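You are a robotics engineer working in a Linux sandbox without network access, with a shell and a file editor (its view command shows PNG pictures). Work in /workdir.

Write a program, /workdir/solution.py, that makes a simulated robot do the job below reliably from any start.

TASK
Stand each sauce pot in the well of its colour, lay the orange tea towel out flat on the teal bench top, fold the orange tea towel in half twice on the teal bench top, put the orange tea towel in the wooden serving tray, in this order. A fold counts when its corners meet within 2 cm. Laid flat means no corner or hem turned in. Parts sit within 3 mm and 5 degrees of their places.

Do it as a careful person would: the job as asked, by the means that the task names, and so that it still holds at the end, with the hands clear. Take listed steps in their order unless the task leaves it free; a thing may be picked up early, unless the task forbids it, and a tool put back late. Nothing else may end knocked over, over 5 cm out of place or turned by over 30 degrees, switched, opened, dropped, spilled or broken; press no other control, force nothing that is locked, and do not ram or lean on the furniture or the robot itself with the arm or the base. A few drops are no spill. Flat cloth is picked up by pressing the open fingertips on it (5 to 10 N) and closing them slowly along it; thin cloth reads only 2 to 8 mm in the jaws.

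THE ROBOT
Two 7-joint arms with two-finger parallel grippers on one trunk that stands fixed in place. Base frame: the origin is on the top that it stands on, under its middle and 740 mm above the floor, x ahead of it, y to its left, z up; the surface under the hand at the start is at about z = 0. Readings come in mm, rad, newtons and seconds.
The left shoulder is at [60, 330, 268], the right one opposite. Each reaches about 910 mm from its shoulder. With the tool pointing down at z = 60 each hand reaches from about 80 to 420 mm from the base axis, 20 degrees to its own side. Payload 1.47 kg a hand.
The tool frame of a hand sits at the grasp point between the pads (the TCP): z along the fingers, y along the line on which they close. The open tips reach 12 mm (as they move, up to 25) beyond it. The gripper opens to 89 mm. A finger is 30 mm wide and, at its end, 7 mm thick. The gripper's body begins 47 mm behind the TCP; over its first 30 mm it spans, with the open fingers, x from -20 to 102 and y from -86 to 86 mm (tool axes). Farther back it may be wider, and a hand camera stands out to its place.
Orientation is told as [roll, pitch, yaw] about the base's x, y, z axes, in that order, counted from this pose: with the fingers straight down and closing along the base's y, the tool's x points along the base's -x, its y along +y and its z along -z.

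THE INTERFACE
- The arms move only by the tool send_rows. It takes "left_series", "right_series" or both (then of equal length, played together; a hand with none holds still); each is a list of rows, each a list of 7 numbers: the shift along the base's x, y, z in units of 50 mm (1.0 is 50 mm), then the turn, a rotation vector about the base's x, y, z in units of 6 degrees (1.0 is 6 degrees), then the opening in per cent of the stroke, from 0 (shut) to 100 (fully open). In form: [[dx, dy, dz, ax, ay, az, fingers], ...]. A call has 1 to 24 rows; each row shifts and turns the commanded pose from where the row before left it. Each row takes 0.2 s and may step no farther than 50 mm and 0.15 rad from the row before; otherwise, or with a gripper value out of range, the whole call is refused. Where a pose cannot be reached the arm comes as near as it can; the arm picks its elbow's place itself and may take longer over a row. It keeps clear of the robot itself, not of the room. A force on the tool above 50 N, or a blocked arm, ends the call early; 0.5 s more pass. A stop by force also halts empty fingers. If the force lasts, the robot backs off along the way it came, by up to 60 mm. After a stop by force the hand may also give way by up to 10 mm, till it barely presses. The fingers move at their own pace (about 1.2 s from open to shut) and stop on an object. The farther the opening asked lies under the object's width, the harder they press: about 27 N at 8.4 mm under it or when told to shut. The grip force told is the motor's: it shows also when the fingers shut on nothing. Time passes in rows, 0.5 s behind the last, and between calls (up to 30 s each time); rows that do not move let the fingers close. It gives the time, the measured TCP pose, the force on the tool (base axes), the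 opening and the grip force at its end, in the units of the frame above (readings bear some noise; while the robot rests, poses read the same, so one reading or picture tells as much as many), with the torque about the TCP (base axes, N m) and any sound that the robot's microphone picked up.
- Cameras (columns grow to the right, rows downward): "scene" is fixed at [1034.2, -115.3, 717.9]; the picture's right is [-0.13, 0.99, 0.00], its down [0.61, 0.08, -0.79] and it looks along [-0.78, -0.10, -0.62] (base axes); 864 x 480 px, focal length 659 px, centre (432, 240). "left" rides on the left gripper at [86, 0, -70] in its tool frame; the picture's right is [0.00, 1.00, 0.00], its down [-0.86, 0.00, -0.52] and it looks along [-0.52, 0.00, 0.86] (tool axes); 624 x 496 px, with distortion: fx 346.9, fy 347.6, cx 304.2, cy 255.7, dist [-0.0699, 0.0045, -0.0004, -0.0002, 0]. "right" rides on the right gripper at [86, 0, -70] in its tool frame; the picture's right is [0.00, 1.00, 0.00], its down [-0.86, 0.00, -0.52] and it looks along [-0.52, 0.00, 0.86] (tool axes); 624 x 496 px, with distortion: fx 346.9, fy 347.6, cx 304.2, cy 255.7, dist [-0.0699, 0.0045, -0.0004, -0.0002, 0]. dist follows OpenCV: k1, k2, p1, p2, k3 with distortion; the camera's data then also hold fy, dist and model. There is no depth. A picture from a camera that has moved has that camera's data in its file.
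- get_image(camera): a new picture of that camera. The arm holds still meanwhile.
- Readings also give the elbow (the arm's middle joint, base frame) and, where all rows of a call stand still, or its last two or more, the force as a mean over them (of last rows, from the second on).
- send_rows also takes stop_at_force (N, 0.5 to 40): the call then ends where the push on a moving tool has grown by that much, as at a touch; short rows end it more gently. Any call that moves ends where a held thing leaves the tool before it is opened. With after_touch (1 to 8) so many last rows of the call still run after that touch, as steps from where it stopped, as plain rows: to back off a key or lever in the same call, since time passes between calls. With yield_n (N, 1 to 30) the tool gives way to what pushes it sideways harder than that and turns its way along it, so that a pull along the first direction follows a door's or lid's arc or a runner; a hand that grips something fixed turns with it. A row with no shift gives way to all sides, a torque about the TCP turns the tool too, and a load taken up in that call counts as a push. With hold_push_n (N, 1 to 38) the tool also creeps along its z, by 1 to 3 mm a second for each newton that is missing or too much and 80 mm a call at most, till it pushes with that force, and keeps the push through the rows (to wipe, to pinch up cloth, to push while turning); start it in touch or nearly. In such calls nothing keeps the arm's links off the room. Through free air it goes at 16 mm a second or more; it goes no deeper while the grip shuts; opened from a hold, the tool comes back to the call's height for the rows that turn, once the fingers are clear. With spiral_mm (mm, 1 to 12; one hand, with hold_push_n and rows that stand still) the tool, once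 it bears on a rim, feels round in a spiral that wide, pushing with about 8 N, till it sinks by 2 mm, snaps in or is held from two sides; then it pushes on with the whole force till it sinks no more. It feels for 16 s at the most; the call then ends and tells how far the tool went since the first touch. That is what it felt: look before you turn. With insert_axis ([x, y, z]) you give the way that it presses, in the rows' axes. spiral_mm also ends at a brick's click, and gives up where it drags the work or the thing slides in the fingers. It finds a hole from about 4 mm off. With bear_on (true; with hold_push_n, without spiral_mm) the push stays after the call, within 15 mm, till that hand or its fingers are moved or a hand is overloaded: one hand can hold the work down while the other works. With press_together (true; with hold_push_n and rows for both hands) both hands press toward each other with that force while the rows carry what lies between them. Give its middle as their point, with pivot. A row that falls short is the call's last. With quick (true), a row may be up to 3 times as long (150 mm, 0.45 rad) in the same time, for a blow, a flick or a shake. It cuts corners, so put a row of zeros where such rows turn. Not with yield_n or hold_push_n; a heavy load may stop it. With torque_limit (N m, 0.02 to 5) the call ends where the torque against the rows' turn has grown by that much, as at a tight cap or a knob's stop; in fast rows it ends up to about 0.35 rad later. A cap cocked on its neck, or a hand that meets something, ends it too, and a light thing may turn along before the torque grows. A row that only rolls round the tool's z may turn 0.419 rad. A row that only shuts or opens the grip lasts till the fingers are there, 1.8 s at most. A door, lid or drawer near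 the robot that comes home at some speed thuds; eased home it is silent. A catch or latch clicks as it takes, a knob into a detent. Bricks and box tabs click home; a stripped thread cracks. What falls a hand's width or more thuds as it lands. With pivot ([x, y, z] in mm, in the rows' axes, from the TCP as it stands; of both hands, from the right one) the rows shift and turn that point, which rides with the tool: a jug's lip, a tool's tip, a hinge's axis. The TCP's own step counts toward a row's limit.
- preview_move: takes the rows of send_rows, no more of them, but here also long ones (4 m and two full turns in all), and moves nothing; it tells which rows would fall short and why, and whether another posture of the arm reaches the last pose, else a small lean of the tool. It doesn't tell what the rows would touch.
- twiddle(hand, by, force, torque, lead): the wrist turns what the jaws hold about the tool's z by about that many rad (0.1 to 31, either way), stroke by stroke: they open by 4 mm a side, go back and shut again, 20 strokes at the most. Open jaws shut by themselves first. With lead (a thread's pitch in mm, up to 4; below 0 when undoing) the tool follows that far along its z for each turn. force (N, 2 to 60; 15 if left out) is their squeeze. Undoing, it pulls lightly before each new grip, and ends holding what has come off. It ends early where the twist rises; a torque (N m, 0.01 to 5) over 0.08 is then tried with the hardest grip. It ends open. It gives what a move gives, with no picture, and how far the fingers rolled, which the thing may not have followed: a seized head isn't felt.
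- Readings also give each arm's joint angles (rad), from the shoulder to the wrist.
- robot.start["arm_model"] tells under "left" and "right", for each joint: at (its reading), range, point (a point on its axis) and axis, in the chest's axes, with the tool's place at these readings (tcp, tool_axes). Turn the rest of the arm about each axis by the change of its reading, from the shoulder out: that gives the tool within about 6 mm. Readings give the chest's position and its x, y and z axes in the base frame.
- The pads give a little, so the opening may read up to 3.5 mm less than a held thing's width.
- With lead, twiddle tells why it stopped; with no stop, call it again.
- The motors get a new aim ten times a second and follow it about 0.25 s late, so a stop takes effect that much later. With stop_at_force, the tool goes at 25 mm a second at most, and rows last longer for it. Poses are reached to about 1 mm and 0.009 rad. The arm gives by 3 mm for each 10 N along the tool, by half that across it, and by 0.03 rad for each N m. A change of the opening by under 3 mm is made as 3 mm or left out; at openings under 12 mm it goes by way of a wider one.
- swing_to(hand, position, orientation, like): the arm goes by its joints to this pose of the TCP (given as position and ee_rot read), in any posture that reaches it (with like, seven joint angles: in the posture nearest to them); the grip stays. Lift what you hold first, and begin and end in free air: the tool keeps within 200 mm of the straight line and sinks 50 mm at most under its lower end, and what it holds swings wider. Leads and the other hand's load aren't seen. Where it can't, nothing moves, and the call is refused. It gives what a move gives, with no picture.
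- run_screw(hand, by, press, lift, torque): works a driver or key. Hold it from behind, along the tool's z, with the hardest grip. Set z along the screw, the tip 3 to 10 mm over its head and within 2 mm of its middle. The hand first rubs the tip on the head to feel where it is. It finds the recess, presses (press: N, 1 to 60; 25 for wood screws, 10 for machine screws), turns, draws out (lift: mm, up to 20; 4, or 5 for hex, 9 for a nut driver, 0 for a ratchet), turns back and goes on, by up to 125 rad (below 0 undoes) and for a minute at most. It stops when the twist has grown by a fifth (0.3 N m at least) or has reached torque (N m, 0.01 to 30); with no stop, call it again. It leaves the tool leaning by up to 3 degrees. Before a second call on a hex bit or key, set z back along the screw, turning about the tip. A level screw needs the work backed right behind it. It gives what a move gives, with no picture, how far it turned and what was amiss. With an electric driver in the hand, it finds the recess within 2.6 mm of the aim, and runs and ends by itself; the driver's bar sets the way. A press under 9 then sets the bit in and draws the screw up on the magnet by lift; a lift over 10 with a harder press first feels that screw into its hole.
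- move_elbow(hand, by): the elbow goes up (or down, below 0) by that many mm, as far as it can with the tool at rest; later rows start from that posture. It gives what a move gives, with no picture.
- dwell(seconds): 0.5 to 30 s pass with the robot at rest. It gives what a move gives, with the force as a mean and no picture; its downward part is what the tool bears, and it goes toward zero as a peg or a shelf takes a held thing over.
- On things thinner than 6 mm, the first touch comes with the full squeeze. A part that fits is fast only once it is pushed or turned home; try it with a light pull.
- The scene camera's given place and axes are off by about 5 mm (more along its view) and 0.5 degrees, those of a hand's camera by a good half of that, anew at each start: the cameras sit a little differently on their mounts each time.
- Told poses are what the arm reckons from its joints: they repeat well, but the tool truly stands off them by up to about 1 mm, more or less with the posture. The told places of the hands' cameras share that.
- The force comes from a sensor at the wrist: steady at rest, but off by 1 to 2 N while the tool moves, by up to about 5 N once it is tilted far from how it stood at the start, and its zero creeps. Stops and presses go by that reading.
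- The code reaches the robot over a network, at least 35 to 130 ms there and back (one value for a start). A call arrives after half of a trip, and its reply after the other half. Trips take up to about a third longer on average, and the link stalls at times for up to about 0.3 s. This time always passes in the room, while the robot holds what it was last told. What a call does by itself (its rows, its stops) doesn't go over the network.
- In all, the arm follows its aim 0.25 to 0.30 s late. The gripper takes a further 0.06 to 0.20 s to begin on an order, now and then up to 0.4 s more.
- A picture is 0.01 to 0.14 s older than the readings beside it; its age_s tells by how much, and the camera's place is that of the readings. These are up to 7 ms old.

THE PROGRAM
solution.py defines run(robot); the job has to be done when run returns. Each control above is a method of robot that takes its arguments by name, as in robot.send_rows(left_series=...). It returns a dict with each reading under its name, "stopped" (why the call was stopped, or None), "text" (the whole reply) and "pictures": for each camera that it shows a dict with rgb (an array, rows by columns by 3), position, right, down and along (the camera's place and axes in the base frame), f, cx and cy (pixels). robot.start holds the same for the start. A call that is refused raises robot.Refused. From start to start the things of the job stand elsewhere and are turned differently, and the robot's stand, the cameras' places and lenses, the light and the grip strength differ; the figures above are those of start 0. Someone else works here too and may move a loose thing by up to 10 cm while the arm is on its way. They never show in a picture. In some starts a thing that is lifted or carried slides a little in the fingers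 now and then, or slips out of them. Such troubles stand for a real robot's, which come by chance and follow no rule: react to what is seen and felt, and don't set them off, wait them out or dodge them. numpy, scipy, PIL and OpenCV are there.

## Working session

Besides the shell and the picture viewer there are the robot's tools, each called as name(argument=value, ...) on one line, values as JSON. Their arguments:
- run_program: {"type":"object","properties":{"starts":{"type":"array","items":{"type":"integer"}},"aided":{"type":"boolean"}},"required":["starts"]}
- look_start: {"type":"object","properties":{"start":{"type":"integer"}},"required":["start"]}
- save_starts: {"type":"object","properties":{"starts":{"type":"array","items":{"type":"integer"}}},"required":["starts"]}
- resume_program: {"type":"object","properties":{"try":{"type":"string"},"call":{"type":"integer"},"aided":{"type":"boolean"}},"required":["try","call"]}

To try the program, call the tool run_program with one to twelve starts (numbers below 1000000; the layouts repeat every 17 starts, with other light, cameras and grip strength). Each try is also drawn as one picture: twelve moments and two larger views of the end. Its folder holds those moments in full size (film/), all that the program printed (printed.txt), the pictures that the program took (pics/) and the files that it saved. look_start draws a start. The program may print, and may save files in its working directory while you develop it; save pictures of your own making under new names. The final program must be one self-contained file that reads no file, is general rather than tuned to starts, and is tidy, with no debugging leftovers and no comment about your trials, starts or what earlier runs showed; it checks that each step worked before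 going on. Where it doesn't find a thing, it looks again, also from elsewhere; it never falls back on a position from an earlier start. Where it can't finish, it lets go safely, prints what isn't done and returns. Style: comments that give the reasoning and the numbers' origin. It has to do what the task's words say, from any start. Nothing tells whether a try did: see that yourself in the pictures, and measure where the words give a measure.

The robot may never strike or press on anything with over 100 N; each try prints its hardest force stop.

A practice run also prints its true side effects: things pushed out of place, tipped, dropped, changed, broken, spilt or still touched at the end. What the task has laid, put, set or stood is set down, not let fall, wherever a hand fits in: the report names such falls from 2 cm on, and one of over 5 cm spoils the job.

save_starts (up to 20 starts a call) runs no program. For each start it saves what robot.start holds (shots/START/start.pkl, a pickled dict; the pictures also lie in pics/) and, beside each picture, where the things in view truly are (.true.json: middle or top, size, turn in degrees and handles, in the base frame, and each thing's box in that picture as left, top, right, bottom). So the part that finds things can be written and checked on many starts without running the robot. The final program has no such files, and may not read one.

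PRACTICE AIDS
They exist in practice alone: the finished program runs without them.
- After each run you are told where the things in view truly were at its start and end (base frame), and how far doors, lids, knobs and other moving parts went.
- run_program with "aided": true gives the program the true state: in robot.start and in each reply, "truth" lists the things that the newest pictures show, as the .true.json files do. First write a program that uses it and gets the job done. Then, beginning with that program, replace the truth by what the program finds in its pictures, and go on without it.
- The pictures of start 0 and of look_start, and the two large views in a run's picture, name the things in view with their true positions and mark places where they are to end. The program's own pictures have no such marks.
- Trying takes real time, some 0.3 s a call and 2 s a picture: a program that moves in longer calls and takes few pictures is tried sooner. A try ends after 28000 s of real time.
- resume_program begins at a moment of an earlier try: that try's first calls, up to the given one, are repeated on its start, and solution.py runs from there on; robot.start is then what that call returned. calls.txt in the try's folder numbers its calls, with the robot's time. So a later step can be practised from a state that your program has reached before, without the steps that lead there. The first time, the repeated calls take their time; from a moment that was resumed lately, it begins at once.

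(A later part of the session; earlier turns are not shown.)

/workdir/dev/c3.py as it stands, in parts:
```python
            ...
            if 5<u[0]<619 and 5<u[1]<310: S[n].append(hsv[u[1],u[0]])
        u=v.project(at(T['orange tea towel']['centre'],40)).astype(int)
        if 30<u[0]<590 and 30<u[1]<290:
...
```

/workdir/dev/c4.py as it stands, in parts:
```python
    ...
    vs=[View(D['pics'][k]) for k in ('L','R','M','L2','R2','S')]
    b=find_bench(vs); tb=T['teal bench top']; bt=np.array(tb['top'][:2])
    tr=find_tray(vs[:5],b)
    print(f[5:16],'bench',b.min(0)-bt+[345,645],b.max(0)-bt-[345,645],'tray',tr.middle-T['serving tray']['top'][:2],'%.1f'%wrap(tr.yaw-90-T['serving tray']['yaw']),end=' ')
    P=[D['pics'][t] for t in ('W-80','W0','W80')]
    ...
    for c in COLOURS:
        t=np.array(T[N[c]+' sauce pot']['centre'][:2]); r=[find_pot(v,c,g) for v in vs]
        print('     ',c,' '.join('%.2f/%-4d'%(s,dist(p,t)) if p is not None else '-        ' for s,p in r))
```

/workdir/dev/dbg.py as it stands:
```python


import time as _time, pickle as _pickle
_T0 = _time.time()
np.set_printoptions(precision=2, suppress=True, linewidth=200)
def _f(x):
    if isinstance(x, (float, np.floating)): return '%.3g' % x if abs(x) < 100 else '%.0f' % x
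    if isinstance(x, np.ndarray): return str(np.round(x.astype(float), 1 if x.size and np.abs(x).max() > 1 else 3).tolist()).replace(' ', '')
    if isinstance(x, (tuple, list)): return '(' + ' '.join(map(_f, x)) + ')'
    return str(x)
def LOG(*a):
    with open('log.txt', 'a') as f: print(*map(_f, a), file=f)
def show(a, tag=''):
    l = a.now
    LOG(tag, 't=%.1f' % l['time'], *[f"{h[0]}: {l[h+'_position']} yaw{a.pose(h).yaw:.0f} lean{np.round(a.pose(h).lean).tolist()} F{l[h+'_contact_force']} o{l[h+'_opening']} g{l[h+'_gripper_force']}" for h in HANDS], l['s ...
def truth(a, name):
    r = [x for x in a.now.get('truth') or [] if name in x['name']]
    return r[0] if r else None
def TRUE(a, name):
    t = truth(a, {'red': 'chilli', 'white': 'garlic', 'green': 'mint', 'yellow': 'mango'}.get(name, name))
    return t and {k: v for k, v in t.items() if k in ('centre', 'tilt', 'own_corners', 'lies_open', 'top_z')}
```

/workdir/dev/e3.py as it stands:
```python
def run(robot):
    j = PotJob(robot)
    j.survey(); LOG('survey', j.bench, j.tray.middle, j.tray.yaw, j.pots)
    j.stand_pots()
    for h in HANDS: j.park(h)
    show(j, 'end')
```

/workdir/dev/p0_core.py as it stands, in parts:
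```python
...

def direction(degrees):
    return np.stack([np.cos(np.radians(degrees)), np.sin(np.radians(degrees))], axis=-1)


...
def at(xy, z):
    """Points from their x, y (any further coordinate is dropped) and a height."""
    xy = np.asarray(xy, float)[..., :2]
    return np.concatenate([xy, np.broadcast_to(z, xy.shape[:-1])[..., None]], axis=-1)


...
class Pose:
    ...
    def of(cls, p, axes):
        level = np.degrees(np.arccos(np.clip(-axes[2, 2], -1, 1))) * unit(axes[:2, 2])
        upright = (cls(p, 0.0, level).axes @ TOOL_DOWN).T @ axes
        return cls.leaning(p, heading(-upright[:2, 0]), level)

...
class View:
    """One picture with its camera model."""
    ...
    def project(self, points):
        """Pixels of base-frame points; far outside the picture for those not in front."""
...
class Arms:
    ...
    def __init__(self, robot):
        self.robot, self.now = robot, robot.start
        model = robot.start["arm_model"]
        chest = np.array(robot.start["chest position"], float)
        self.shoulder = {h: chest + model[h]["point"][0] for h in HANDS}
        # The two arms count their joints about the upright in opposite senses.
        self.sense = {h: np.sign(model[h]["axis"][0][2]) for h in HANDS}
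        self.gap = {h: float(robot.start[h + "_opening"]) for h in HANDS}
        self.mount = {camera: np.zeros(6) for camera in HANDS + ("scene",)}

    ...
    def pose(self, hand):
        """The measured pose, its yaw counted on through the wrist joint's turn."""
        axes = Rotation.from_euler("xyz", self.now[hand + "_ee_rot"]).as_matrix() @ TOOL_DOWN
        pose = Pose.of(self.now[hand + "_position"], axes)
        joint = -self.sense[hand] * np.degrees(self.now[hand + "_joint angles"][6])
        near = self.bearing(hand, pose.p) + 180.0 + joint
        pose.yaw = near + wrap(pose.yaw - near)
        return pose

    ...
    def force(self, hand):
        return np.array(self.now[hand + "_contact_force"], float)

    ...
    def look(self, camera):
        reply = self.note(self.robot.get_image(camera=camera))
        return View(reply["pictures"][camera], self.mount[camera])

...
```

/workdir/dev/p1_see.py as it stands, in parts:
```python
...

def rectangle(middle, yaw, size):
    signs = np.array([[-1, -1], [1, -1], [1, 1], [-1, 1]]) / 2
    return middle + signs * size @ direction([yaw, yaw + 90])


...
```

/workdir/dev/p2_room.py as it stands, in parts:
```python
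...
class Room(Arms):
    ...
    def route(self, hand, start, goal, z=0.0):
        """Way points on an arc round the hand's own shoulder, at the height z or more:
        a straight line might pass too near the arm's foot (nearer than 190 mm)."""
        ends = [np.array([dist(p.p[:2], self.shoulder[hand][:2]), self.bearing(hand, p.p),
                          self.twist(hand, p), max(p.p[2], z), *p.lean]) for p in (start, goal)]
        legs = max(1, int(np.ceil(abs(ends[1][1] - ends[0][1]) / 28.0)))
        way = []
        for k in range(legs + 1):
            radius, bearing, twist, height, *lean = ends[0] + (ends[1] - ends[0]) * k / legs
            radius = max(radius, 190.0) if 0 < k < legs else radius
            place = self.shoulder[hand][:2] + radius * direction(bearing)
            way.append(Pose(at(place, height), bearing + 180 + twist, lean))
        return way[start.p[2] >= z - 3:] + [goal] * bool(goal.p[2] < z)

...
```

```bash
cd /workdir; sed -i 's/return way\[start.p\[2\] >= z - 3:\] + \[goal\] \* bool(goal.p\[2\] < z)/return way[0 if start.p[2] < z - 3 else 1:] + ([goal] if goal.p[2] < z else [])/' dev/p2_room.py
cat > dev/mock.py <<'EOF'
"""Crude kinematic stand-in for the robot: only for catching programming errors."""
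import sys, pickle, json, numpy as np, cv2, runpy, os
from scipy.spatial.transform import Rotation as Rot
G = runpy.run_path('/workdir/solution.py'); View=G['View']; at=G['at']; direction=G['direction']; rectangle=G['rectangle']
R0=np.diag([-1.,1,-1])
COL={'red':(195,85,77),'white':(238,238,228),'green':(108,160,95),'yellow':(220,183,80)}
class Robot:
    class Refused(Exception): pass
    def __init__(s,k):
        s.start=pickle.load(open(f'/workdir/shots/{k}/start.pkl','rb')); s.t=0; s.calls=0
        T={x['name']:x for x in json.load(open(f'/workdir/shots/{k}/pics/000_scene.true.json'))['things']}
        s.p={h:np.array(s.start[h+'_position']) for h in('left','right')}; s.R={h:R0.copy() for h in s.p}; s.g={h:89. for h in s.p}
        s.pots={c:at(T[n+' sauce pot']['centre'],0) for c,n in zip(COL,('chilli','garlic','mint','mango'))}
        s.tray=G['Tray'](T['serving tray']['top'][:2],T['serving tray']['yaw']+90); s.held={}
        s.bench=rectangle(np.array(T.get('teal bench top',{'top':[180,50]})['top'][:2]),0,np.array([690,1290]))
        s.towel=rectangle(np.array(T['orange tea towel']['centre'][:2]),20,np.array([130,190]))
    def reply(s,stopped=None):
        r={'stopped':stopped,'text':'every row is in reach','time':s.t,'pictures':{}}; s.calls+=1
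        for h in s.p:
            y=330 if h=='left' else -330
            tw=G['wrap'](G['Pose'].of(s.p[h],s.R[h]).yaw-G['heading'](s.p[h][:2]-[60,y])-180)
            r.update({h+'_position':s.p[h].round(1).tolist(),h+'_ee_rot':Rot.from_matrix(s.R[h]@R0).as_euler('xyz').tolist(),h+'_opening':s.g[h],h+'_contact_force':[0,0,0],h+'_mean force':[0,0,0],h+'_gripper_force':0,h+'_joint angles':[0]*6+[np.radians(tw)*np.sign(y)]})
        return r
    def send_rows(s,left_series=None,right_series=None,**k):
        json.dumps([left_series,right_series,k])
        if left_series and right_series: assert len(left_series)==len(right_series)
        for h,rows in (('left',left_series),('right',right_series)):
            if rows is None: continue
            assert 1<=len(rows)<=24
            for r in rows:
                q=3 if k.get('quick') else 1
                assert np.linalg.norm(r[:3])<=q and np.radians(6*np.linalg.norm(r[3:6]))<=.15*q and 0<=r[6]<=100,r
                s.p[h]=s.p[h]+50*np.array(r[:3]); s.R[h]=Rot.from_rotvec(6*np.array(r[3:6]),degrees=True).as_matrix()@s.R[h]
                g=r[6]*.89
                if g>36: s.held.pop(h,None)
                elif h not in s.held:
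                    for c,p in s.pots.items():
                        if np.linalg.norm(p+[0,0,56]-s.p[h])<15: s.held[h]=(c,s.R[h].T@(p-s.p[h]))
                s.g[h]=33. if h in s.held else max(g,3.)
                if h in s.held: s.pots[s.held[h][0]]=s.p[h]+s.R[h]@s.held[h][1]
        s.t+=.2*len(left_series or right_series)+.6
        return s.reply()
    def preview_move(s,left_series=None,right_series=None,**k):
        if len(left_series or right_series)>24: print('long preview'); raise s.Refused()
        return s.reply()
    def dwell(s,seconds): return s.reply()
    def swing_to(s,hand,position,orientation,like=None):
        s.p[hand]=np.array(position); s.R[hand]=Rot.from_euler('xyz',orientation).as_matrix()@R0; return s.reply()
    def get_image(s,camera):
        p=dict(s.start['pictures'][camera])
        if camera!='scene':
            R=s.R[camera]; p.update(position=s.p[camera]+R@[86,0,-70],right=R@[0,1,0],down=R@[-.8556,0,-.5176],along=R@[-.5176,0,.8556])
        v=View(p); im=np.zeros_like(p['rgb']); im[:]=(110,120,60)
        def poly(P,c,dense=False):
            if dense: P=np.concatenate([np.linspace(a,b,40) for a,b in zip(P,np.roll(P,-1,0))])
            u=v.project(P); u=u[u[:,0]>-9000]
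            if len(u)>2: cv2.fillPoly(im,[cv2.convexHull((u*16).astype(np.int32))],c,cv2.LINE_AA,4)
        poly(at(s.bench,0),(88,130,130),True); poly(at(s.tray.footprint,5),(120,97,68),True)
        poly(at(rectangle(s.tray.middle,s.tray.yaw,np.array([240,194])),16),(163,131,93),True); C=direction(np.arange(0,360,10.))
        poly(at(s.towel,2),(190,118,70),True)
        for c,w in zip(COL,s.tray.wells): poly(at(w+23*C,24),COL[c]); poly(at(w+19*C,24),(120,97,68))
        for c,q in sorted(s.pots.items(),key=lambda i:-np.linalg.norm(i[1]-v.origin)): poly(np.r_[at(q[:2]+17.3*C,max(q[2],24*(q[2]>3))),at(q[:2]+17.3*C,q[2]+60)],COL[c])
        p['rgb']=im; r=s.reply(); r['pictures']={camera:p}; return r
os.makedirs('/tmp/mock',exist_ok=True); os.chdir('/tmp/mock')
for k in sys.argv[1:]:
    if os.path.exists('log.txt'): os.remove('log.txt')
    r=Robot(int(k)); G['run'](r); print(k,'t=%.0f'%r.t,r.calls,[round(float(np.linalg.norm(r.pots[c][:2]-w)),1) for c,w in zip(COL,r.tray.wells)])
EOF
cat dev/p0_core.py dev/p1_see.py dev/p2_room.py dev/p3_pots.py dev/dbg.py dev/e3.py > solution.py; time python3 dev/mock.py 0 2 5 11 13 15; grep -E "^(plan|relay)" /tmp/mock/log.txt
```

```text
0 t=77 82 [1.1, 2.1, 1.2, 0.3]
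2 t=110 109 [3.3, 2.3, 1.7, 1.5]
5 t=109 112 [1.2, 1.3, 3.3, 1.3]
11 t=89 85 [0.8, 2.1, 0.4, 1.4]
13 t=114 112 [1.2, 1.1, 0.8, 2.9]
15 t=111 103 [0.9, 1.7, 3.1, 1.2]
plan red (left [233.2,-380.9,55.7] 224 [15.0,0.0] 215) 17.4
plan white (left [272.2,-185.3,55.7] 112 [15.0,0.0] 211) 38.2
plan green None 55.6
relay green (right [63.0,-208.5,54.7] 269 [30.0,0.0] 238) [182.0,-134.0]
plan green (left [182.0,-134.0,56.0] 105 [0.0,0.0] 208) 74.2
plan yellow (left [321.2,-9.9,56.0] 128 [0.0,0.0] 207) 94
real	1m13.305s
user	1m15.596s
sys	0m0.930s
```

run_program(starts=[0,2,5,11,13,15], aided=true)

```text
start 0: the program ran to its end; ended at 119 s after 102 calls; force stops 0; side effects: none; picture: runs/006_start0/film.png
truly, at the start (base frame, mm): wooden serving tray middle [315.0, 2.0, 16.0], turned 147.0 degrees; chilli sauce pot middle [140.0, -229.0, 30.0], turned 8.0 degrees; garlic sauce pot middle [127.0, -590.0, 30.0], turned -80.0 degrees; mint sauce pot middle [235.0, -384.0, 30.0], turned 55.0 degrees; mango sauce pot middle [4.0, -208.0, 30.0], turned 60.0 degrees; orange tea towel middle [434.0, -449.0, 29.0], its own corners [[491.0, -539.0, 7.0], [401.0, -488.0, 1.0], [467.0, -402.0, 1.0], [462.0, -511.0, 45.0]], 15% lying open; teal bench top top [200.0, -100.0, 0.0], turned 90.0 degrees; serving tray top [332.0, 28.0, 6.0], turned 147.0 degrees
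truly, at the end (base frame, mm): wooden serving tray middle [315.0, 2.0, 16.0], turned 147.0 degrees; chilli sauce pot middle [308.0, -143.0, 36.0], turned -46.0 degrees; garlic sauce pot middle [267.0, -116.0, 36.0], turned -10.0 degrees; mint sauce pot middle [227.0, -90.0, 36.0], turned 127.0 degrees; mango sauce pot middle [186.0, -63.0, 36.0], turned -48.0 degrees; orange tea towel middle [434.0, -449.0, 29.0], its own corners [[491.0, -539.0, 7.0], [401.0, -488.0, 1.0], [467.0, -402.0, 1.0], [462.0, -511.0, 45.0]], 15% lying open; teal bench top top [200.0, -100.0, 0.0], turned 90.0 degrees; serving tray top [332.0, 28.0, 6.0], turned 147.0 degrees

start 2: the program ran to its end; ended at 169 s after 127 calls; force stops 0; side effects: none; picture: runs/006_start2/film.png
truly, at the start (base frame, mm): wooden serving tray middle [335.0, 169.0, 16.0], turned -131.0 degrees; chilli sauce pot middle [10.0, -235.0, 30.0], turned -164.0 degrees; garlic sauce pot middle [175.0, -246.0, 30.0], turned 37.0 degrees; mint sauce pot middle [38.0, -81.0, 30.0], turned -168.0 degrees; mango sauce pot middle [275.0, -89.0, 30.0], turned 121.0 degrees; orange tea towel middle [449.0, -344.0, 28.0], its own corners [[487.0, -450.0, 6.0], [397.0, -357.0, 1.0], [527.0, -293.0, 8.0], [471.0, -416.0, 34.0]], 17% lying open; teal bench top top [200.0, 0.0, 0.0], turned 90.0 degrees; serving tray top [311.0, 189.0, 6.0], turned -131.0 degrees
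truly, at the end (base frame, mm): wooden serving tray middle [334.0, 170.0, 16.0], turned -131.0 degrees; chilli sauce pot middle [476.0, 144.0, 36.0], turned 179.0 degrees; garlic sauce pot middle [445.0, 106.0, 36.0], turned 48.0 degrees; mint sauce pot middle [413.0, 70.0, 36.0], turned -61.0 degrees; mango sauce pot middle [381.0, 34.0, 36.0], turned 141.0 degrees; orange tea towel middle [449.0, -344.0, 28.0], its own corners [[487.0, -450.0, 6.0], [397.0, -357.0, 1.0], [527.0, -293.0, 8.0], [471.0, -416.0, 34.0]], 17% lying open; teal bench top top [200.0, 0.0, 0.0], turned 90.0 degrees; serving tray top [310.0, 190.0, 6.0], turned -131.0 degrees

start 5: the program ran to its end; ended at 163 s after 129 calls; force stops 0; side effects: none; picture: runs/006_start5/film.png
truly, at the start (base frame, mm): wooden serving tray middle [296.0, 358.0, 16.0], turned 176.0 degrees; chilli sauce pot middle [202.0, -255.0, 30.0], turned 144.0 degrees; garlic sauce pot middle [148.0, -28.0, 30.0], turned -109.0 degrees; mint sauce pot middle [46.0, -230.0, 30.0], turned -71.0 degrees; mango sauce pot middle [179.0, 141.0, 30.0], turned 63.0 degrees; orange tea towel middle [385.0, -144.0, 23.0], its own corners [[450.0, -245.0, 23.0], [361.0, -162.0, 1.0], [464.0, -102.0, 23.0], [346.0, -229.0, 13.0]], 26% lying open; serving tray top [298.0, 389.0, 6.0], turned 176.0 degrees
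truly, at the end (base frame, mm): wooden serving tray middle [298.0, 358.0, 16.0], turned 176.0 degrees; chilli sauce pot middle [363.0, 229.0, 36.0], turned -138.0 degrees; garlic sauce pot middle [314.0, 232.0, 36.0], turned -53.0 degrees; mint sauce pot middle [265.0, 236.0, 36.0], turned -52.0 degrees; mango sauce pot middle [217.0, 239.0, 36.0], turned 65.0 degrees; orange tea towel middle [385.0, -144.0, 23.0], its own corners [[450.0, -245.0, 23.0], [361.0, -162.0, 1.0], [464.0, -102.0, 23.0], [346.0, -229.0, 13.0]], 26% lying open; teal bench top top [150.0, 150.0, 0.0], turned 90.0 degrees; serving tray top [300.0, 389.0, 6.0], turned 176.0 degrees

start 11: the program ran to its end; ended at 173 s after 145 calls; force stops 0; side effects: pressed on wall fence with the arm or base; picture: runs/006_start11/film.png
truly, at the start (base frame, mm): wooden serving tray middle [256.0, 500.0, 16.0], turned 86.0 degrees; chilli sauce pot middle [216.0, -24.0, 30.0], turned -127.0 degrees; garlic sauce pot middle [143.0, -2.0, 30.0], turned -38.0 degrees; mint sauce pot middle [141.0, 155.0, 30.0], turned -158.0 degrees; mango sauce pot middle [257.0, 293.0, 30.0], turned 77.0 degrees; orange tea towel middle [380.0, -130.0, 28.0], its own corners [[404.0, -228.0, 6.0], [342.0, -149.0, 1.0], [441.0, -108.0, 12.0], [377.0, -206.0, 42.0]], 17% lying open; teal bench top top [200.0, 150.0, 0.0], turned 90.0 degrees; serving tray top [286.0, 497.0, 6.0], turned 86.0 degrees
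truly, at the end (base frame, mm): wooden serving tray middle [255.0, 501.0, 16.0], turned 85.0 degrees; chilli sauce pot middle [124.0, 440.0, 36.0], turned -4.0 degrees; garlic sauce pot middle [128.0, 487.0, 36.0], turned 98.0 degrees; mint sauce pot middle [133.0, 536.0, 36.0], turned -26.0 degrees; mango sauce pot middle [257.0, 293.0, 30.0], turned 77.0 degrees; orange tea towel middle [380.0, -130.0, 28.0], its own corners [[404.0, -228.0, 6.0], [342.0, -149.0, 1.0], [441.0, -108.0, 12.0], [377.0, -206.0, 42.0]], 17% lying open; teal bench top top [200.0, 150.0, 0.0], turned 90.0 degrees; serving tray top [286.0, 499.0, 6.0], turned 85.0 degrees

start 13: the program ran to its end; ended at 169 s after 129 calls; force stops 0; side effects: none; picture: runs/006_start13/film.png
truly, at the start (base frame, mm): wooden serving tray middle [167.0, 76.0, 16.0], turned 179.0 degrees; chilli sauce pot middle [100.0, -636.0, 30.0], turned -94.0 degrees; garlic sauce pot middle [234.0, -717.0, 30.0], turned 145.0 degrees; mint sauce pot middle [179.0, -446.0, 30.0], turned -157.0 degrees; mango sauce pot middle [172.0, -303.0, 30.0], turned 83.0 degrees; orange tea towel middle [373.0, -614.0, 25.0], its own corners [[446.0, -718.0, 19.0], [351.0, -634.0, 1.0], [419.0, -594.0, 19.0], [328.0, -699.0, 1.0]], 23% lying open; teal bench top top [150.0, -250.0, 0.0], turned 90.0 degrees; serving tray top [167.0, 107.0, 6.0], turned 179.0 degrees
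truly, at the end (base frame, mm): wooden serving tray middle [167.0, 76.0, 16.0], turned 179.0 degrees; chilli sauce pot middle [237.0, -51.0, 36.0], turned 17.0 degrees; garlic sauce pot middle [190.0, -49.0, 36.0], turned -126.0 degrees; mint sauce pot middle [142.0, -48.0, 36.0], turned -81.0 degrees; mango sauce pot middle [92.0, -47.0, 36.0], turned 110.0 degrees; orange tea towel middle [386.0, -595.0, 19.0], its own corners [[445.0, -705.0, 12.0], [352.0, -633.0, 1.0], [422.0, -579.0, 32.0], [329.0, -659.0, 4.0]], 22% lying open; teal bench top top [150.0, -250.0, 0.0], turned 90.0 degrees; serving tray top [168.0, 107.0, 6.0], turned 179.0 degrees

start 15: the program ran to its end; ended at 171 s after 132 calls; force stops 0; side effects: pressed on wall fence with the arm or base; picture: runs/006_start15/film.png
truly, at the start (base frame, mm): wooden serving tray middle [286.0, 318.0, 16.0], turned 18.0 degrees; chilli sauce pot middle [232.0, -383.0, 30.0], turned -61.0 degrees; garlic sauce pot middle [272.0, -183.0, 30.0], turned 45.0 degrees; mint sauce pot middle [64.0, -213.0, 30.0], turned -126.0 degrees; mango sauce pot middle [322.0, -10.0, 30.0], turned -19.0 degrees; orange tea towel middle [385.0, -353.0, 28.0], its own corners [[431.0, -444.0, 4.0], [357.0, -383.0, 1.0], [444.0, -304.0, 1.0], [397.0, -433.0, 42.0]], 17% lying open; teal bench top top [200.0, 0.0, 0.0], turned 90.0 degrees; serving tray top [296.0, 288.0, 6.0], turned 18.0 degrees
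truly, at the end (base frame, mm): wooden serving tray middle [288.0, 318.0, 16.0], turned 18.0 degrees; chilli sauce pot middle [180.0, 415.0, 36.0], turned -74.0 degrees; garlic sauce pot middle [227.0, 430.0, 36.0], turned 145.0 degrees; mint sauce pot middle [273.0, 445.0, 36.0], turned -61.0 degrees; mango sauce pot middle [319.0, 459.0, 36.0], turned 57.0 degrees; orange tea towel middle [385.0, -353.0, 28.0], its own corners [[431.0, -444.0, 4.0], [357.0, -383.0, 1.0], [444.0, -304.0, 1.0], [397.0, -433.0, 42.0]], 17% lying open; teal bench top top [200.0, 0.0, 0.0], turned 90.0 degrees; serving tray top [297.0, 289.0, 6.0], turned 18.0 degrees
```

```bash
cd /workdir; for s in 0 2 5 11 13 15; do echo == $s; grep -v -E "^(rims|survey)" runs/006_start$s/log.txt | cut -c1-150; done
```

```text
== 0
mount right [0.5,0.9,2.8,-0.1,-0.2,-0.1] 0.578 [[308.2,-141.9],[268.1,-115.5],[228.0,-89.1],[187.9,-62.7]] (red white green yellow)
plan green (right [243.2,-385.7,55.7] 163 [15.0,0.0] 235) 31.9
take green right 1 [235.1,-385.1] [240.7,-384.9]
gripped 34.3 [0.041,-0.563,-0.659]
rim green [-0.417,-0.333] 0.0901 34.3
over [0.1,-0.4,24.1] [15.0,-0.2] {'centre': [227.0, -91.0, 61.0], 'tilt': 0} [227.6,-89.5]
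lowered [-0.477,0.232,-0.459] [0.3,0.2,1.1] stopped in row 6 (right hand): the force on the tool changed by as much as was asked; the commanded pose n
plan yellow (right [8.3,-204.5,55.7] 273 [15.0,0.0] 164) 54.3
take yellow right 1 [4.1,-207.8] [8.4,-207.1]
gripped 34.3 [0.343,0.348,0.541]
rim yellow [-0.75,0.417] 0.0609 34.3
over [0.9,-0.5,24.2] [15.0,0.0] {'centre': [188.0, -64.0, 59.0], 'tilt': 0} [187.2,-62.3]
lowered [-0.751,0.426,0.841] [-0.3,-0.5,0.6] stopped in row 6 (right hand): the force on the tool changed by as much as was asked; the commanded pose 
plan white (right [134.7,-590.3,56.0] 106 [0.0,0.0] 176) 74.2
plan white (right [134.7,-590.3,56.0] 106 [0.0,0.0] 176) 79.2
take white right 1 [127.2,-590.5] [134.7,-590.3]
gripped 34.3 [-0.067,0.0,-0.6]
rim white [0.917,0.5] 0.1 34.3
over [0.1,0.1,23.2] [0.516,0.0] {'centre': [269.0, -115.0, 60.0], 'tilt': 1} [269.0,-115.0]
lowered [0.3,0.9,11.0] [-0.9,-0.3,-0.6] stopped in row 5 (right hand): the force on the tool changed by as much as was asked; the commanded pose now l
plan red (right [147.4,-227.2,55.7] 230 [15.0,0.0] 177) 98.3
take red right 1 [141.2,-228.6] [145.7,-229.1]
gripped 34.3 [0.173,0.387,0.341]
rim red [-10.5,-10.5] 0 34.3
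over [-0.0,-0.4,23.7] [14.9,0.1] {'centre': [307.0, -143.0, 59.0], 'tilt': 0} [308.2,-141.9]
lowered [0.5,0.1,10.2] [0.0,-0.2,-0.5] stopped in row 5 (right hand): the force on the tool changed by as much as was asked; the commanded pose now li
end t=119.3 l: [327.8, 627.2, 379.7] yaw228 lean[0.0, -0.0] F[0.2, -0.3, 0.2] o88.9 g0.1 r: [326.9, -627.0, 379.4] yaw132 lean[-0.0, -0.0] F[0.2, -0.1
== 2
mount left [2.8,0.8,2.3,-0.2,0.0,-0.0] 0.436 [[475.7,143.0],[444.4,106.7],[413.1,70.3],[381.8,33.9]] (red white green yellow)
plan yellow (left [275.0,-85.7,56.0] 117 [0.0,0.0] 137) 37.3
take yellow left 1 [275.0,-89.2] [275.0,-85.7]
gripped 34.4 [-0.675,-0.817,0.5]
rim yellow [-0.667,-0.667] 0.1 34.4
over [-0.5,-0.0,24.1] [-0.172,0.115] {'centre': [380.0, 33.0, 60.0], 'tilt': 0} [381.1,33.2]
lowered [0.154,-0.118,0.5] [0.0,0.0,1.0] stopped in row 6 (left hand): the force on the tool changed by as much as was asked; the commanded pose now l
plan green (left [37.2,-78.8,56.0] 86.8 [0.0,0.0] 194) 59.9
take green left 1 [37.3,-81.2] [37.2,-78.8]
gripped 34.4 [-0.433,0.167,0.2]
rim green [-0.25,-0.667] 0.0933 34.4
over [-0.1,0.9,24.1] [0.0,-0.057] {'centre': [413.0, 71.0, 60.0], 'tilt': 1} [412.9,69.6]
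lowered [0.33,0.097,0.2] [-0.1,0.3,0.3] stopped in row 6 (left hand): the force on the tool changed by as much as was asked; the commanded pose now li
plan white (right [178.2,-241.6,55.7] 217 [15.0,0.0] 229) 87.8
plan white (right [178.2,-241.6,55.7] 217 [15.0,0.0] 229) 103
take white right 0.741 [176.4,-242.4] [176.2,-243.2]
gripped 34.4 [0.413,0.522,0.041]
rim white [1.1,4.3] 0.0897 34.4
over [0.7,-0.5,24.8] [14.6,0.0] {'centre': [444.0, 108.0, 61.0], 'tilt': 0} [445.5,111.0]
lowered [1.0,-0.9,11.1] [1.0,-0.5,0.8] stopped in row 5 (right hand): the force on the tool changed by as much as was asked; the commanded pose now li
plan red None 127
relay red (right [11.1,-225.0,54.7] 247 [30.0,0.0] 234) [196.0,-142.0]
take red right 0.993 [9.6,-228.4] [9.2,-229.6]
gripped 34.4 [-0.49,-0.223,-0.36]
lowered [-0.727,0.646,-0.36] [0.2,0.2,1.0] stopped in row 4 (right hand): the force on the tool changed by as much as was asked; the commanded pose no
plan red (right [196.0,-142.0,56.0] 234 [0.0,0.0] 229) 144
take red right 1 [191.6,-142.8] [196.0,-142.0]
gripped 34.4 [-0.15,-0.642,-0.3]
rim red [0.5,4.0] 0.0998 34.4
over [0.5,0.3,23.8] [0.115,0.0] {'centre': [475.0, 146.0, 60.0], 'tilt': 1} [476.2,147.0]
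lowered [0.9,-1.1,0.0] [0.1,-1.0,0.1] stopped in row 6 (right hand): the force on the tool changed by as much as was asked; the commanded pose now lie
end t=169.2 l: [329.2, 626.7, 380.2] yaw228 lean[0.0, 0.0] F[0.2, 0.1, -0.2] o45.1 g0.0 r: [328.8, -627.4, 381.1] yaw132 lean[0.0, -0.0] F[-0.1, 0.3, 
== 5
mount left [-0.579,0.106,-0.355,-0.158,0.092,0.087] 0.447 [[359.7,227.4],[311.8,231.3],[264.0,235.2],[216.1,239.1]] (red white green yellow)
plan yellow (right [180.5,139.4,56.0] 256 [0.0,0.0] 255) 42.1
mount right [0.2,0.8,-1.8,-0.4,0.0,-0.0] 0.671 [[359.9,227.5],[312.1,231.5],[264.3,235.6],[216.5,239.7]] (red white green yellow)
plan yellow (right [180.5,139.4,56.0] 256 [0.0,0.0] 255) 58.5
take yellow right 1 [179.4,140.7] [180.5,139.4]
gripped 34.4 [0.525,0.233,0.1]
rim yellow [0.667,0.333] 0.0999 34.4
over [-0.2,-0.5,24.4] [-0.115,-0.172] {'centre': [217.0, 239.0, 60.0], 'tilt': 0} [217.1,240.0]
lowered [0.2,0.1,10.5] [-0.3,0.2,-0.6] stopped in row 5 (right hand): the force on the tool changed by as much as was asked; the commanded pose now li
plan green None 77.4
relay green (right [50.8,-226.1,54.7] 266 [30.0,0.0] 234) [182.0,-164.0]
take green right 1 [46.0,-227.8] [50.4,-231.1]
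gripped 34.4 [-0.024,0.406,0.54]
lowered [0.441,0.47,0.54] [-0.1,-0.1,0.6] stopped in row 4 (right hand): the force on the tool changed by as much as was asked; the commanded pose now
plan green (left [182.0,-164.0,56.0] 104 [0.0,0.0] 155) 98.8
take green left 1 [182.2,-165.7] [182.0,-164.0]
gripped 34 [-0.508,-0.092,0.3]
rim green [1.1,0.8] 0.0964 34
over [0.2,0.5,24.1] [-0.115,-0.115] {'centre': [265.0, 237.0, 60.0], 'tilt': 0} [265.4,236.5]
lowered [-0.171,-0.362,0.0] [-0.2,0.0,1.4] stopped in row 6 (left hand): the force on the tool changed by as much as was asked; the commanded pose now
plan white (left [150.0,-28.9,56.0] 104 [0.0,0.0] 159) 121
take white left 1 [148.6,-27.5] [150.0,-28.9]
gripped 34.4 [-0.025,0.221,-0.1]
rim white [3.1,0.6] 0.1 34.4
over [-0.6,0.2,23.7] [0.0,0.172] {'centre': [315.0, 232.0, 60.0], 'tilt': 0} [315.2,232.1]
lowered [-0.1,0.3,11.1] [0.0,0.0,-1.1] stopped in row 5 (left hand): the force on the tool changed by as much as was asked; the commanded pose now lie
plan red (left [205.8,-255.2,56.0] 84 [0.0,0.0] 161) 139
take red left 1 [203.7,-255.5] [205.8,-255.2]
gripped 34.4 [-0.129,0.342,0.0]
rim red [4.2,1.3] 0.0999 34.4
over [0.0,-0.0,24.1] [0.286,0.229] {'centre': [364.0, 228.0, 60.0], 'tilt': 1} [364.2,228.7]
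lowered [-0.39,0.483,0.3] [-0.4,0.0,0.5] stopped in row 6 (left hand): the force on the tool changed by as much as was asked; the commanded pose now l
end t=162.9 l: [327.3, 628.0, 379.5] yaw228 lean[0.0, 0.0] F[0.3, -0.1, 0.1] o45.2 g0.0 r: [327.8, -626.4, 378.7] yaw132 lean[-0.0, -0.0] F[-0.1, 0.2,
== 11
mount left [0.6,1.8,-2.9,-0.1,0.2,0.0] 0.544 [[126.4,438.1],[129.9,486.0],[133.4,533.9],[136.9,581.7]] (red white green yellow)
plan red (left [220.8,-22.8,55.7] 115 [15.0,0.0] 238) 46.4
take red left 1 [216.1,-22.5] [219.7,-20.5]
gripped 34 [-0.436,-0.403,0.541]
rim red [-0.3,-1.2] 0.0952 34
over [-0.3,0.3,23.7] [15.1,-0.4] {'centre': [126.0, 438.0, 59.0], 'tilt': 1} [126.1,436.9]
lowered [-2.2,0.2,6.7] [-0.2,0.3,-0.9] stopped in row 6 (left hand): the arm was blocked (forearm on something outside); the commanded pose is now the
plan white (left [147.1,0.3,55.7] 115 [15.0,0.0] 246) 78.2
take white left 1 [142.2,0.1] [146.1,2.7]
gripped 34 [-0.006,-0.377,-0.059]
rim white [-0.4,2.6] 0.0865 34
over [0.9,0.1,24.0] [14.7,0.1] {'centre': [131.0, 490.0, 60.0], 'tilt': 0} [129.5,488.6]
lowered [-0.2,-0.7,13.4] [0.0,0.6,-0.5] stopped in row 4 (left hand): the force on the tool changed by as much as was asked; the commanded pose now li
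plan green (left [147.0,156.6,55.7] 117 [15.0,0.0] 250) 102
take green left 1 [141.2,156.9] [145.8,159.0]
gripped 34.3 [0.231,-0.462,0.641]
rim green [-0.4,2.4] 0.0747 34.3
over [0.1,-0.3,23.6] [15.3,-0.0] {'centre': [133.0, 537.0, 59.0], 'tilt': 0} [133.0,536.3]
lowered [0.2,0.1,11.3] [-0.3,-0.1,-0.7] stopped in row 5 (left hand): the force on the tool changed by as much as was asked; the commanded pose now li
plan yellow (left [258.3,295.9,56.0] 170 [0.0,0.0] 253) 126
plan yellow (left [258.3,295.9,56.0] 170 [0.0,0.0] 253) 130
plan yellow (left [258.3,295.9,56.0] 170 [0.0,0.0] 253) 133
plan yellow (left [258.3,295.9,56.0] 170 [0.0,0.0] 253) 136
plan yellow (left [258.3,295.9,56.0] 170 [0.0,0.0] 253) 138
plan yellow (left [258.3,295.9,56.0] 170 [0.0,0.0] 253) 141
plan yellow (left [258.3,295.9,56.0] 170 [0.0,0.0] 253) 143
plan yellow (left [258.3,295.9,56.0] 170 [0.0,0.0] 253) 146
plan yellow (left [258.3,295.9,56.0] 170 [0.0,0.0] 253) 147
plan yellow (left [258.3,295.9,56.0] 170 [0.0,0.0] 253) 149
plan yellow (left [258.3,295.9,56.0] 170 [0.0,0.0] 253) 152
plan yellow (left [258.3,295.9,56.0] 170 [0.0,0.0] 253) 154
plan yellow (left [258.3,295.9,56.0] 170 [0.0,0.0] 253) 157
plan yellow (left [258.3,295.9,56.0] 170 [0.0,0.0] 253) 160
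plan yellow (left [258.3,295.9,56.0] 170 [0.0,0.0] 253) 162
plan yellow (left [258.3,295.9,56.0] 170 [0.0,0.0] 253) 165
plan yellow (left [258.3,295.9,56.0] 170 [0.0,0.0] 253) 168
end t=173.2 l: [327.4, 627.8, 380.6] yaw228 lean[-0.0, 0.0] F[0.6, 0.0, 0.2] o56.4 g0.0 r: [327.5, -628.4, 380.4] yaw133 lean[0.0, -0.0] F[0.1, -0.1, 
== 13
mount right [3.5,1.2,-3.0,-0.1,0.1,0.0] 0.813 [[237.0,-48.8],[189.0,-48.9],[141.0,-49.0],[93.0,-49.0]] (red white green yellow)
plan yellow None 30.9
relay yellow (right [180.0,-299.3,54.7] 194 [30.0,0.0] 220) [272.0,-150.0]
take yellow right 1 [173.0,-304.3] [175.1,-300.5]
gripped 34.4 [0.714,-0.068,-0.46]
lowered [0.088,-0.335,-0.26] [-0.4,-0.2,1.3] stopped in row 4 (right hand): the force on the tool changed by as much as was asked; the commanded pose 
plan yellow (left [272.0,-150.0,56.0] 114 [0.0,0.0] 105) 53
mount left [0.8,2.7,-0.6,-0.1,0.2,0.1] 0.69 [[235.8,-50.5],[187.8,-49.5],[139.8,-48.6],[91.8,-47.6]] (red white green yellow)
plan yellow (left [272.0,-150.0,56.0] 114 [0.0,0.0] 115) 68.8
take yellow left 1 [270.6,-150.8] [272.0,-150.0]
gripped 34.4 [0.517,-0.25,0.1]
rim yellow [-0.667,0.25] 0.1 34.4
over [-0.0,-0.2,24.2] [0.286,0.229] {'centre': [91.0, -48.0, 60.0], 'tilt': 1} [91.1,-47.3]
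lowered [-0.348,0.119,-0.4] [-0.5,0.8,1.8] stopped in row 6 (left hand): the force on the tool changed by as much as was asked; the commanded pose now
plan green (right [184.0,-442.5,55.7] 138 [15.0,0.0] 214) 93.9
take green right 1 [179.3,-446.5] [182.0,-440.8]
gripped 34.4 [-0.367,0.281,-0.259]
rim green [0.5,0.417] 0.084 34.4
over [-0.5,-0.1,23.5] [15.1,0.3] {'centre': [140.0, -49.0, 60.0], 'tilt': 0} [140.3,-48.1]
lowered [-0.147,-0.017,0.041] [-0.3,-0.5,1.1] stopped in row 6 (right hand): the force on the tool changed by as much as was asked; the commanded pose
plan white (right [238.6,-710.2,56.0] 115 [0.0,0.0] 205) 115
take white right 1 [234.1,-716.8] [238.6,-710.2]
gripped 34.4 [0.526,-0.802,0.4]
rim white [1.6,0.3] 0.0999 34.4
over [-0.3,0.7,24.4] [-0.286,0.172] {'centre': [190.0, -49.0, 60.0], 'tilt': 0} [189.4,-49.2]
lowered [-0.6,-0.4,10.5] [-1.1,0.3,-0.4] stopped in row 5 (right hand): the force on the tool changed by as much as was asked; the commanded pose now 
plan red (right [106.9,-629.2,56.0] 98.9 [0.0,0.0] 208) 140
take red right 1 [100.7,-636.5] [106.9,-629.2]
gripped 34.4 [1.1,0.9,-0.2]
rim red [2.1,0.3] 0.0964 34.4
over [0.1,0.2,23.9] [0.172,0.172] {'centre': [239.0, -50.0, 60.0], 'tilt': 0} [237.9,-50.2]
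lowered [-0.8,0.3,10.9] [-0.3,-0.1,-0.3] stopped in row 5 (right hand): the force on the tool changed by as much as was asked; the commanded pose now 
end t=169.3 l: [327.5, 627.2, 378.5] yaw228 lean[0.0, 0.0] F[0.4, 0.0, -0.3] o45.2 g0.1 r: [328.8, -626.6, 379.6] yaw132 lean[0.0, 0.0] F[0.0, -0.3, 0
== 15
mount left [1.0,-0.6,2.4,0.0,0.0,-0.2] 0.353 [[178.7,412.3],[224.2,427.5],[269.7,442.8],[315.2,458.0]] (red white green yellow)
plan red (left [233.9,-380.3,55.7] 224 [15.0,0.0] 215) 43.8
take red left 1 [230.5,-384.0] [232.0,-382.1]
gripped 34.3 [-0.663,-0.443,0.241]
rim red [-0.75,0.583] 0.0885 34.3
over [0.7,0.4,23.7] [14.9,-0.2] {'centre': [181.0, 415.0, 58.0], 'tilt': 1} [177.9,412.9]
lowered [-0.2,0.3,11.4] [-0.2,0.2,-0.5] stopped in row 5 (left hand): the force on the tool changed by as much as was asked; the commanded pose now li
plan white (left [270.9,-184.8,55.7] 112 [15.0,0.0] 211) 74
take white left 1 [269.7,-181.3] [269.9,-182.4]
gripped 34.3 [-0.569,0.207,0.341]
rim white [1.6,1.9] 0.0911 34.3
over [0.2,-0.1,24.1] [15.1,0.0] {'centre': [228.0, 431.0, 61.0], 'tilt': 1} [225.8,429.4]
lowered [-0.5,-0.2,12.2] [0.1,0.4,-0.4] stopped in row 4 (left hand): the force on the tool changed by as much as was asked; the commanded pose now li
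plan green None 95
relay green (right [62.4,-208.6,54.7] 269 [30.0,0.0] 234) [196.0,-146.0]
take green right 0.94 [63.8,-211.3] [62.3,-213.6]
gripped 34.3 [-1.0,0.2,-0.1]
lowered [0.127,0.48,-0.06] [-0.5,-0.5,0.4] stopped in row 4 (right hand): the force on the tool changed by as much as was asked; the commanded pose no
plan green (left [196.0,-146.0,56.0] 106 [0.0,0.0] 208) 120
take green left 1 [194.4,-147.1] [196.0,-146.0]
gripped 34.3 [0.683,-0.575,0.0]
rim green [1.9,0.5] 0.093 34.3
over [1.8,-1.7,24.3] [0.0,-0.115] {'centre': [273.0, 442.0, 60.0], 'tilt': 0} [271.6,443.3]
lowered [1.4,-1.5,24.4] [0.1,0.7,-0.6] stopped in row 1 (left hand): the arm was blocked (forearm on something outside); the commanded pose is now the
plan yellow (left [320.0,-10.0,56.0] 127 [0.0,0.0] 207) 148
take yellow left 1 [320.7,-10.0] [320.0,-10.0]
gripped 34.3 [-0.367,-0.279,-0.2]
rim yellow [3.5,0.8] 0.1 34.3
over [0.2,-0.3,23.4] [0.286,0.172] {'centre': [319.0, 459.0, 59.0], 'tilt': 1} [318.7,458.9]
lowered [-0.314,-0.454,0.0] [-0.2,0.7,0.8] stopped in row 6 (left hand): the force on the tool changed by as much as was asked; the commanded pose now
end t=171.2 l: [328.3, 627.1, 379.2] yaw228 lean[1.0, 0.0] F[-0.1, 0.5, -0.1] o45.2 g0.1 r: [327.6, -627.4, 380.4] yaw132 lean[-0.0, -0.0] F[-0.4, -0.
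```

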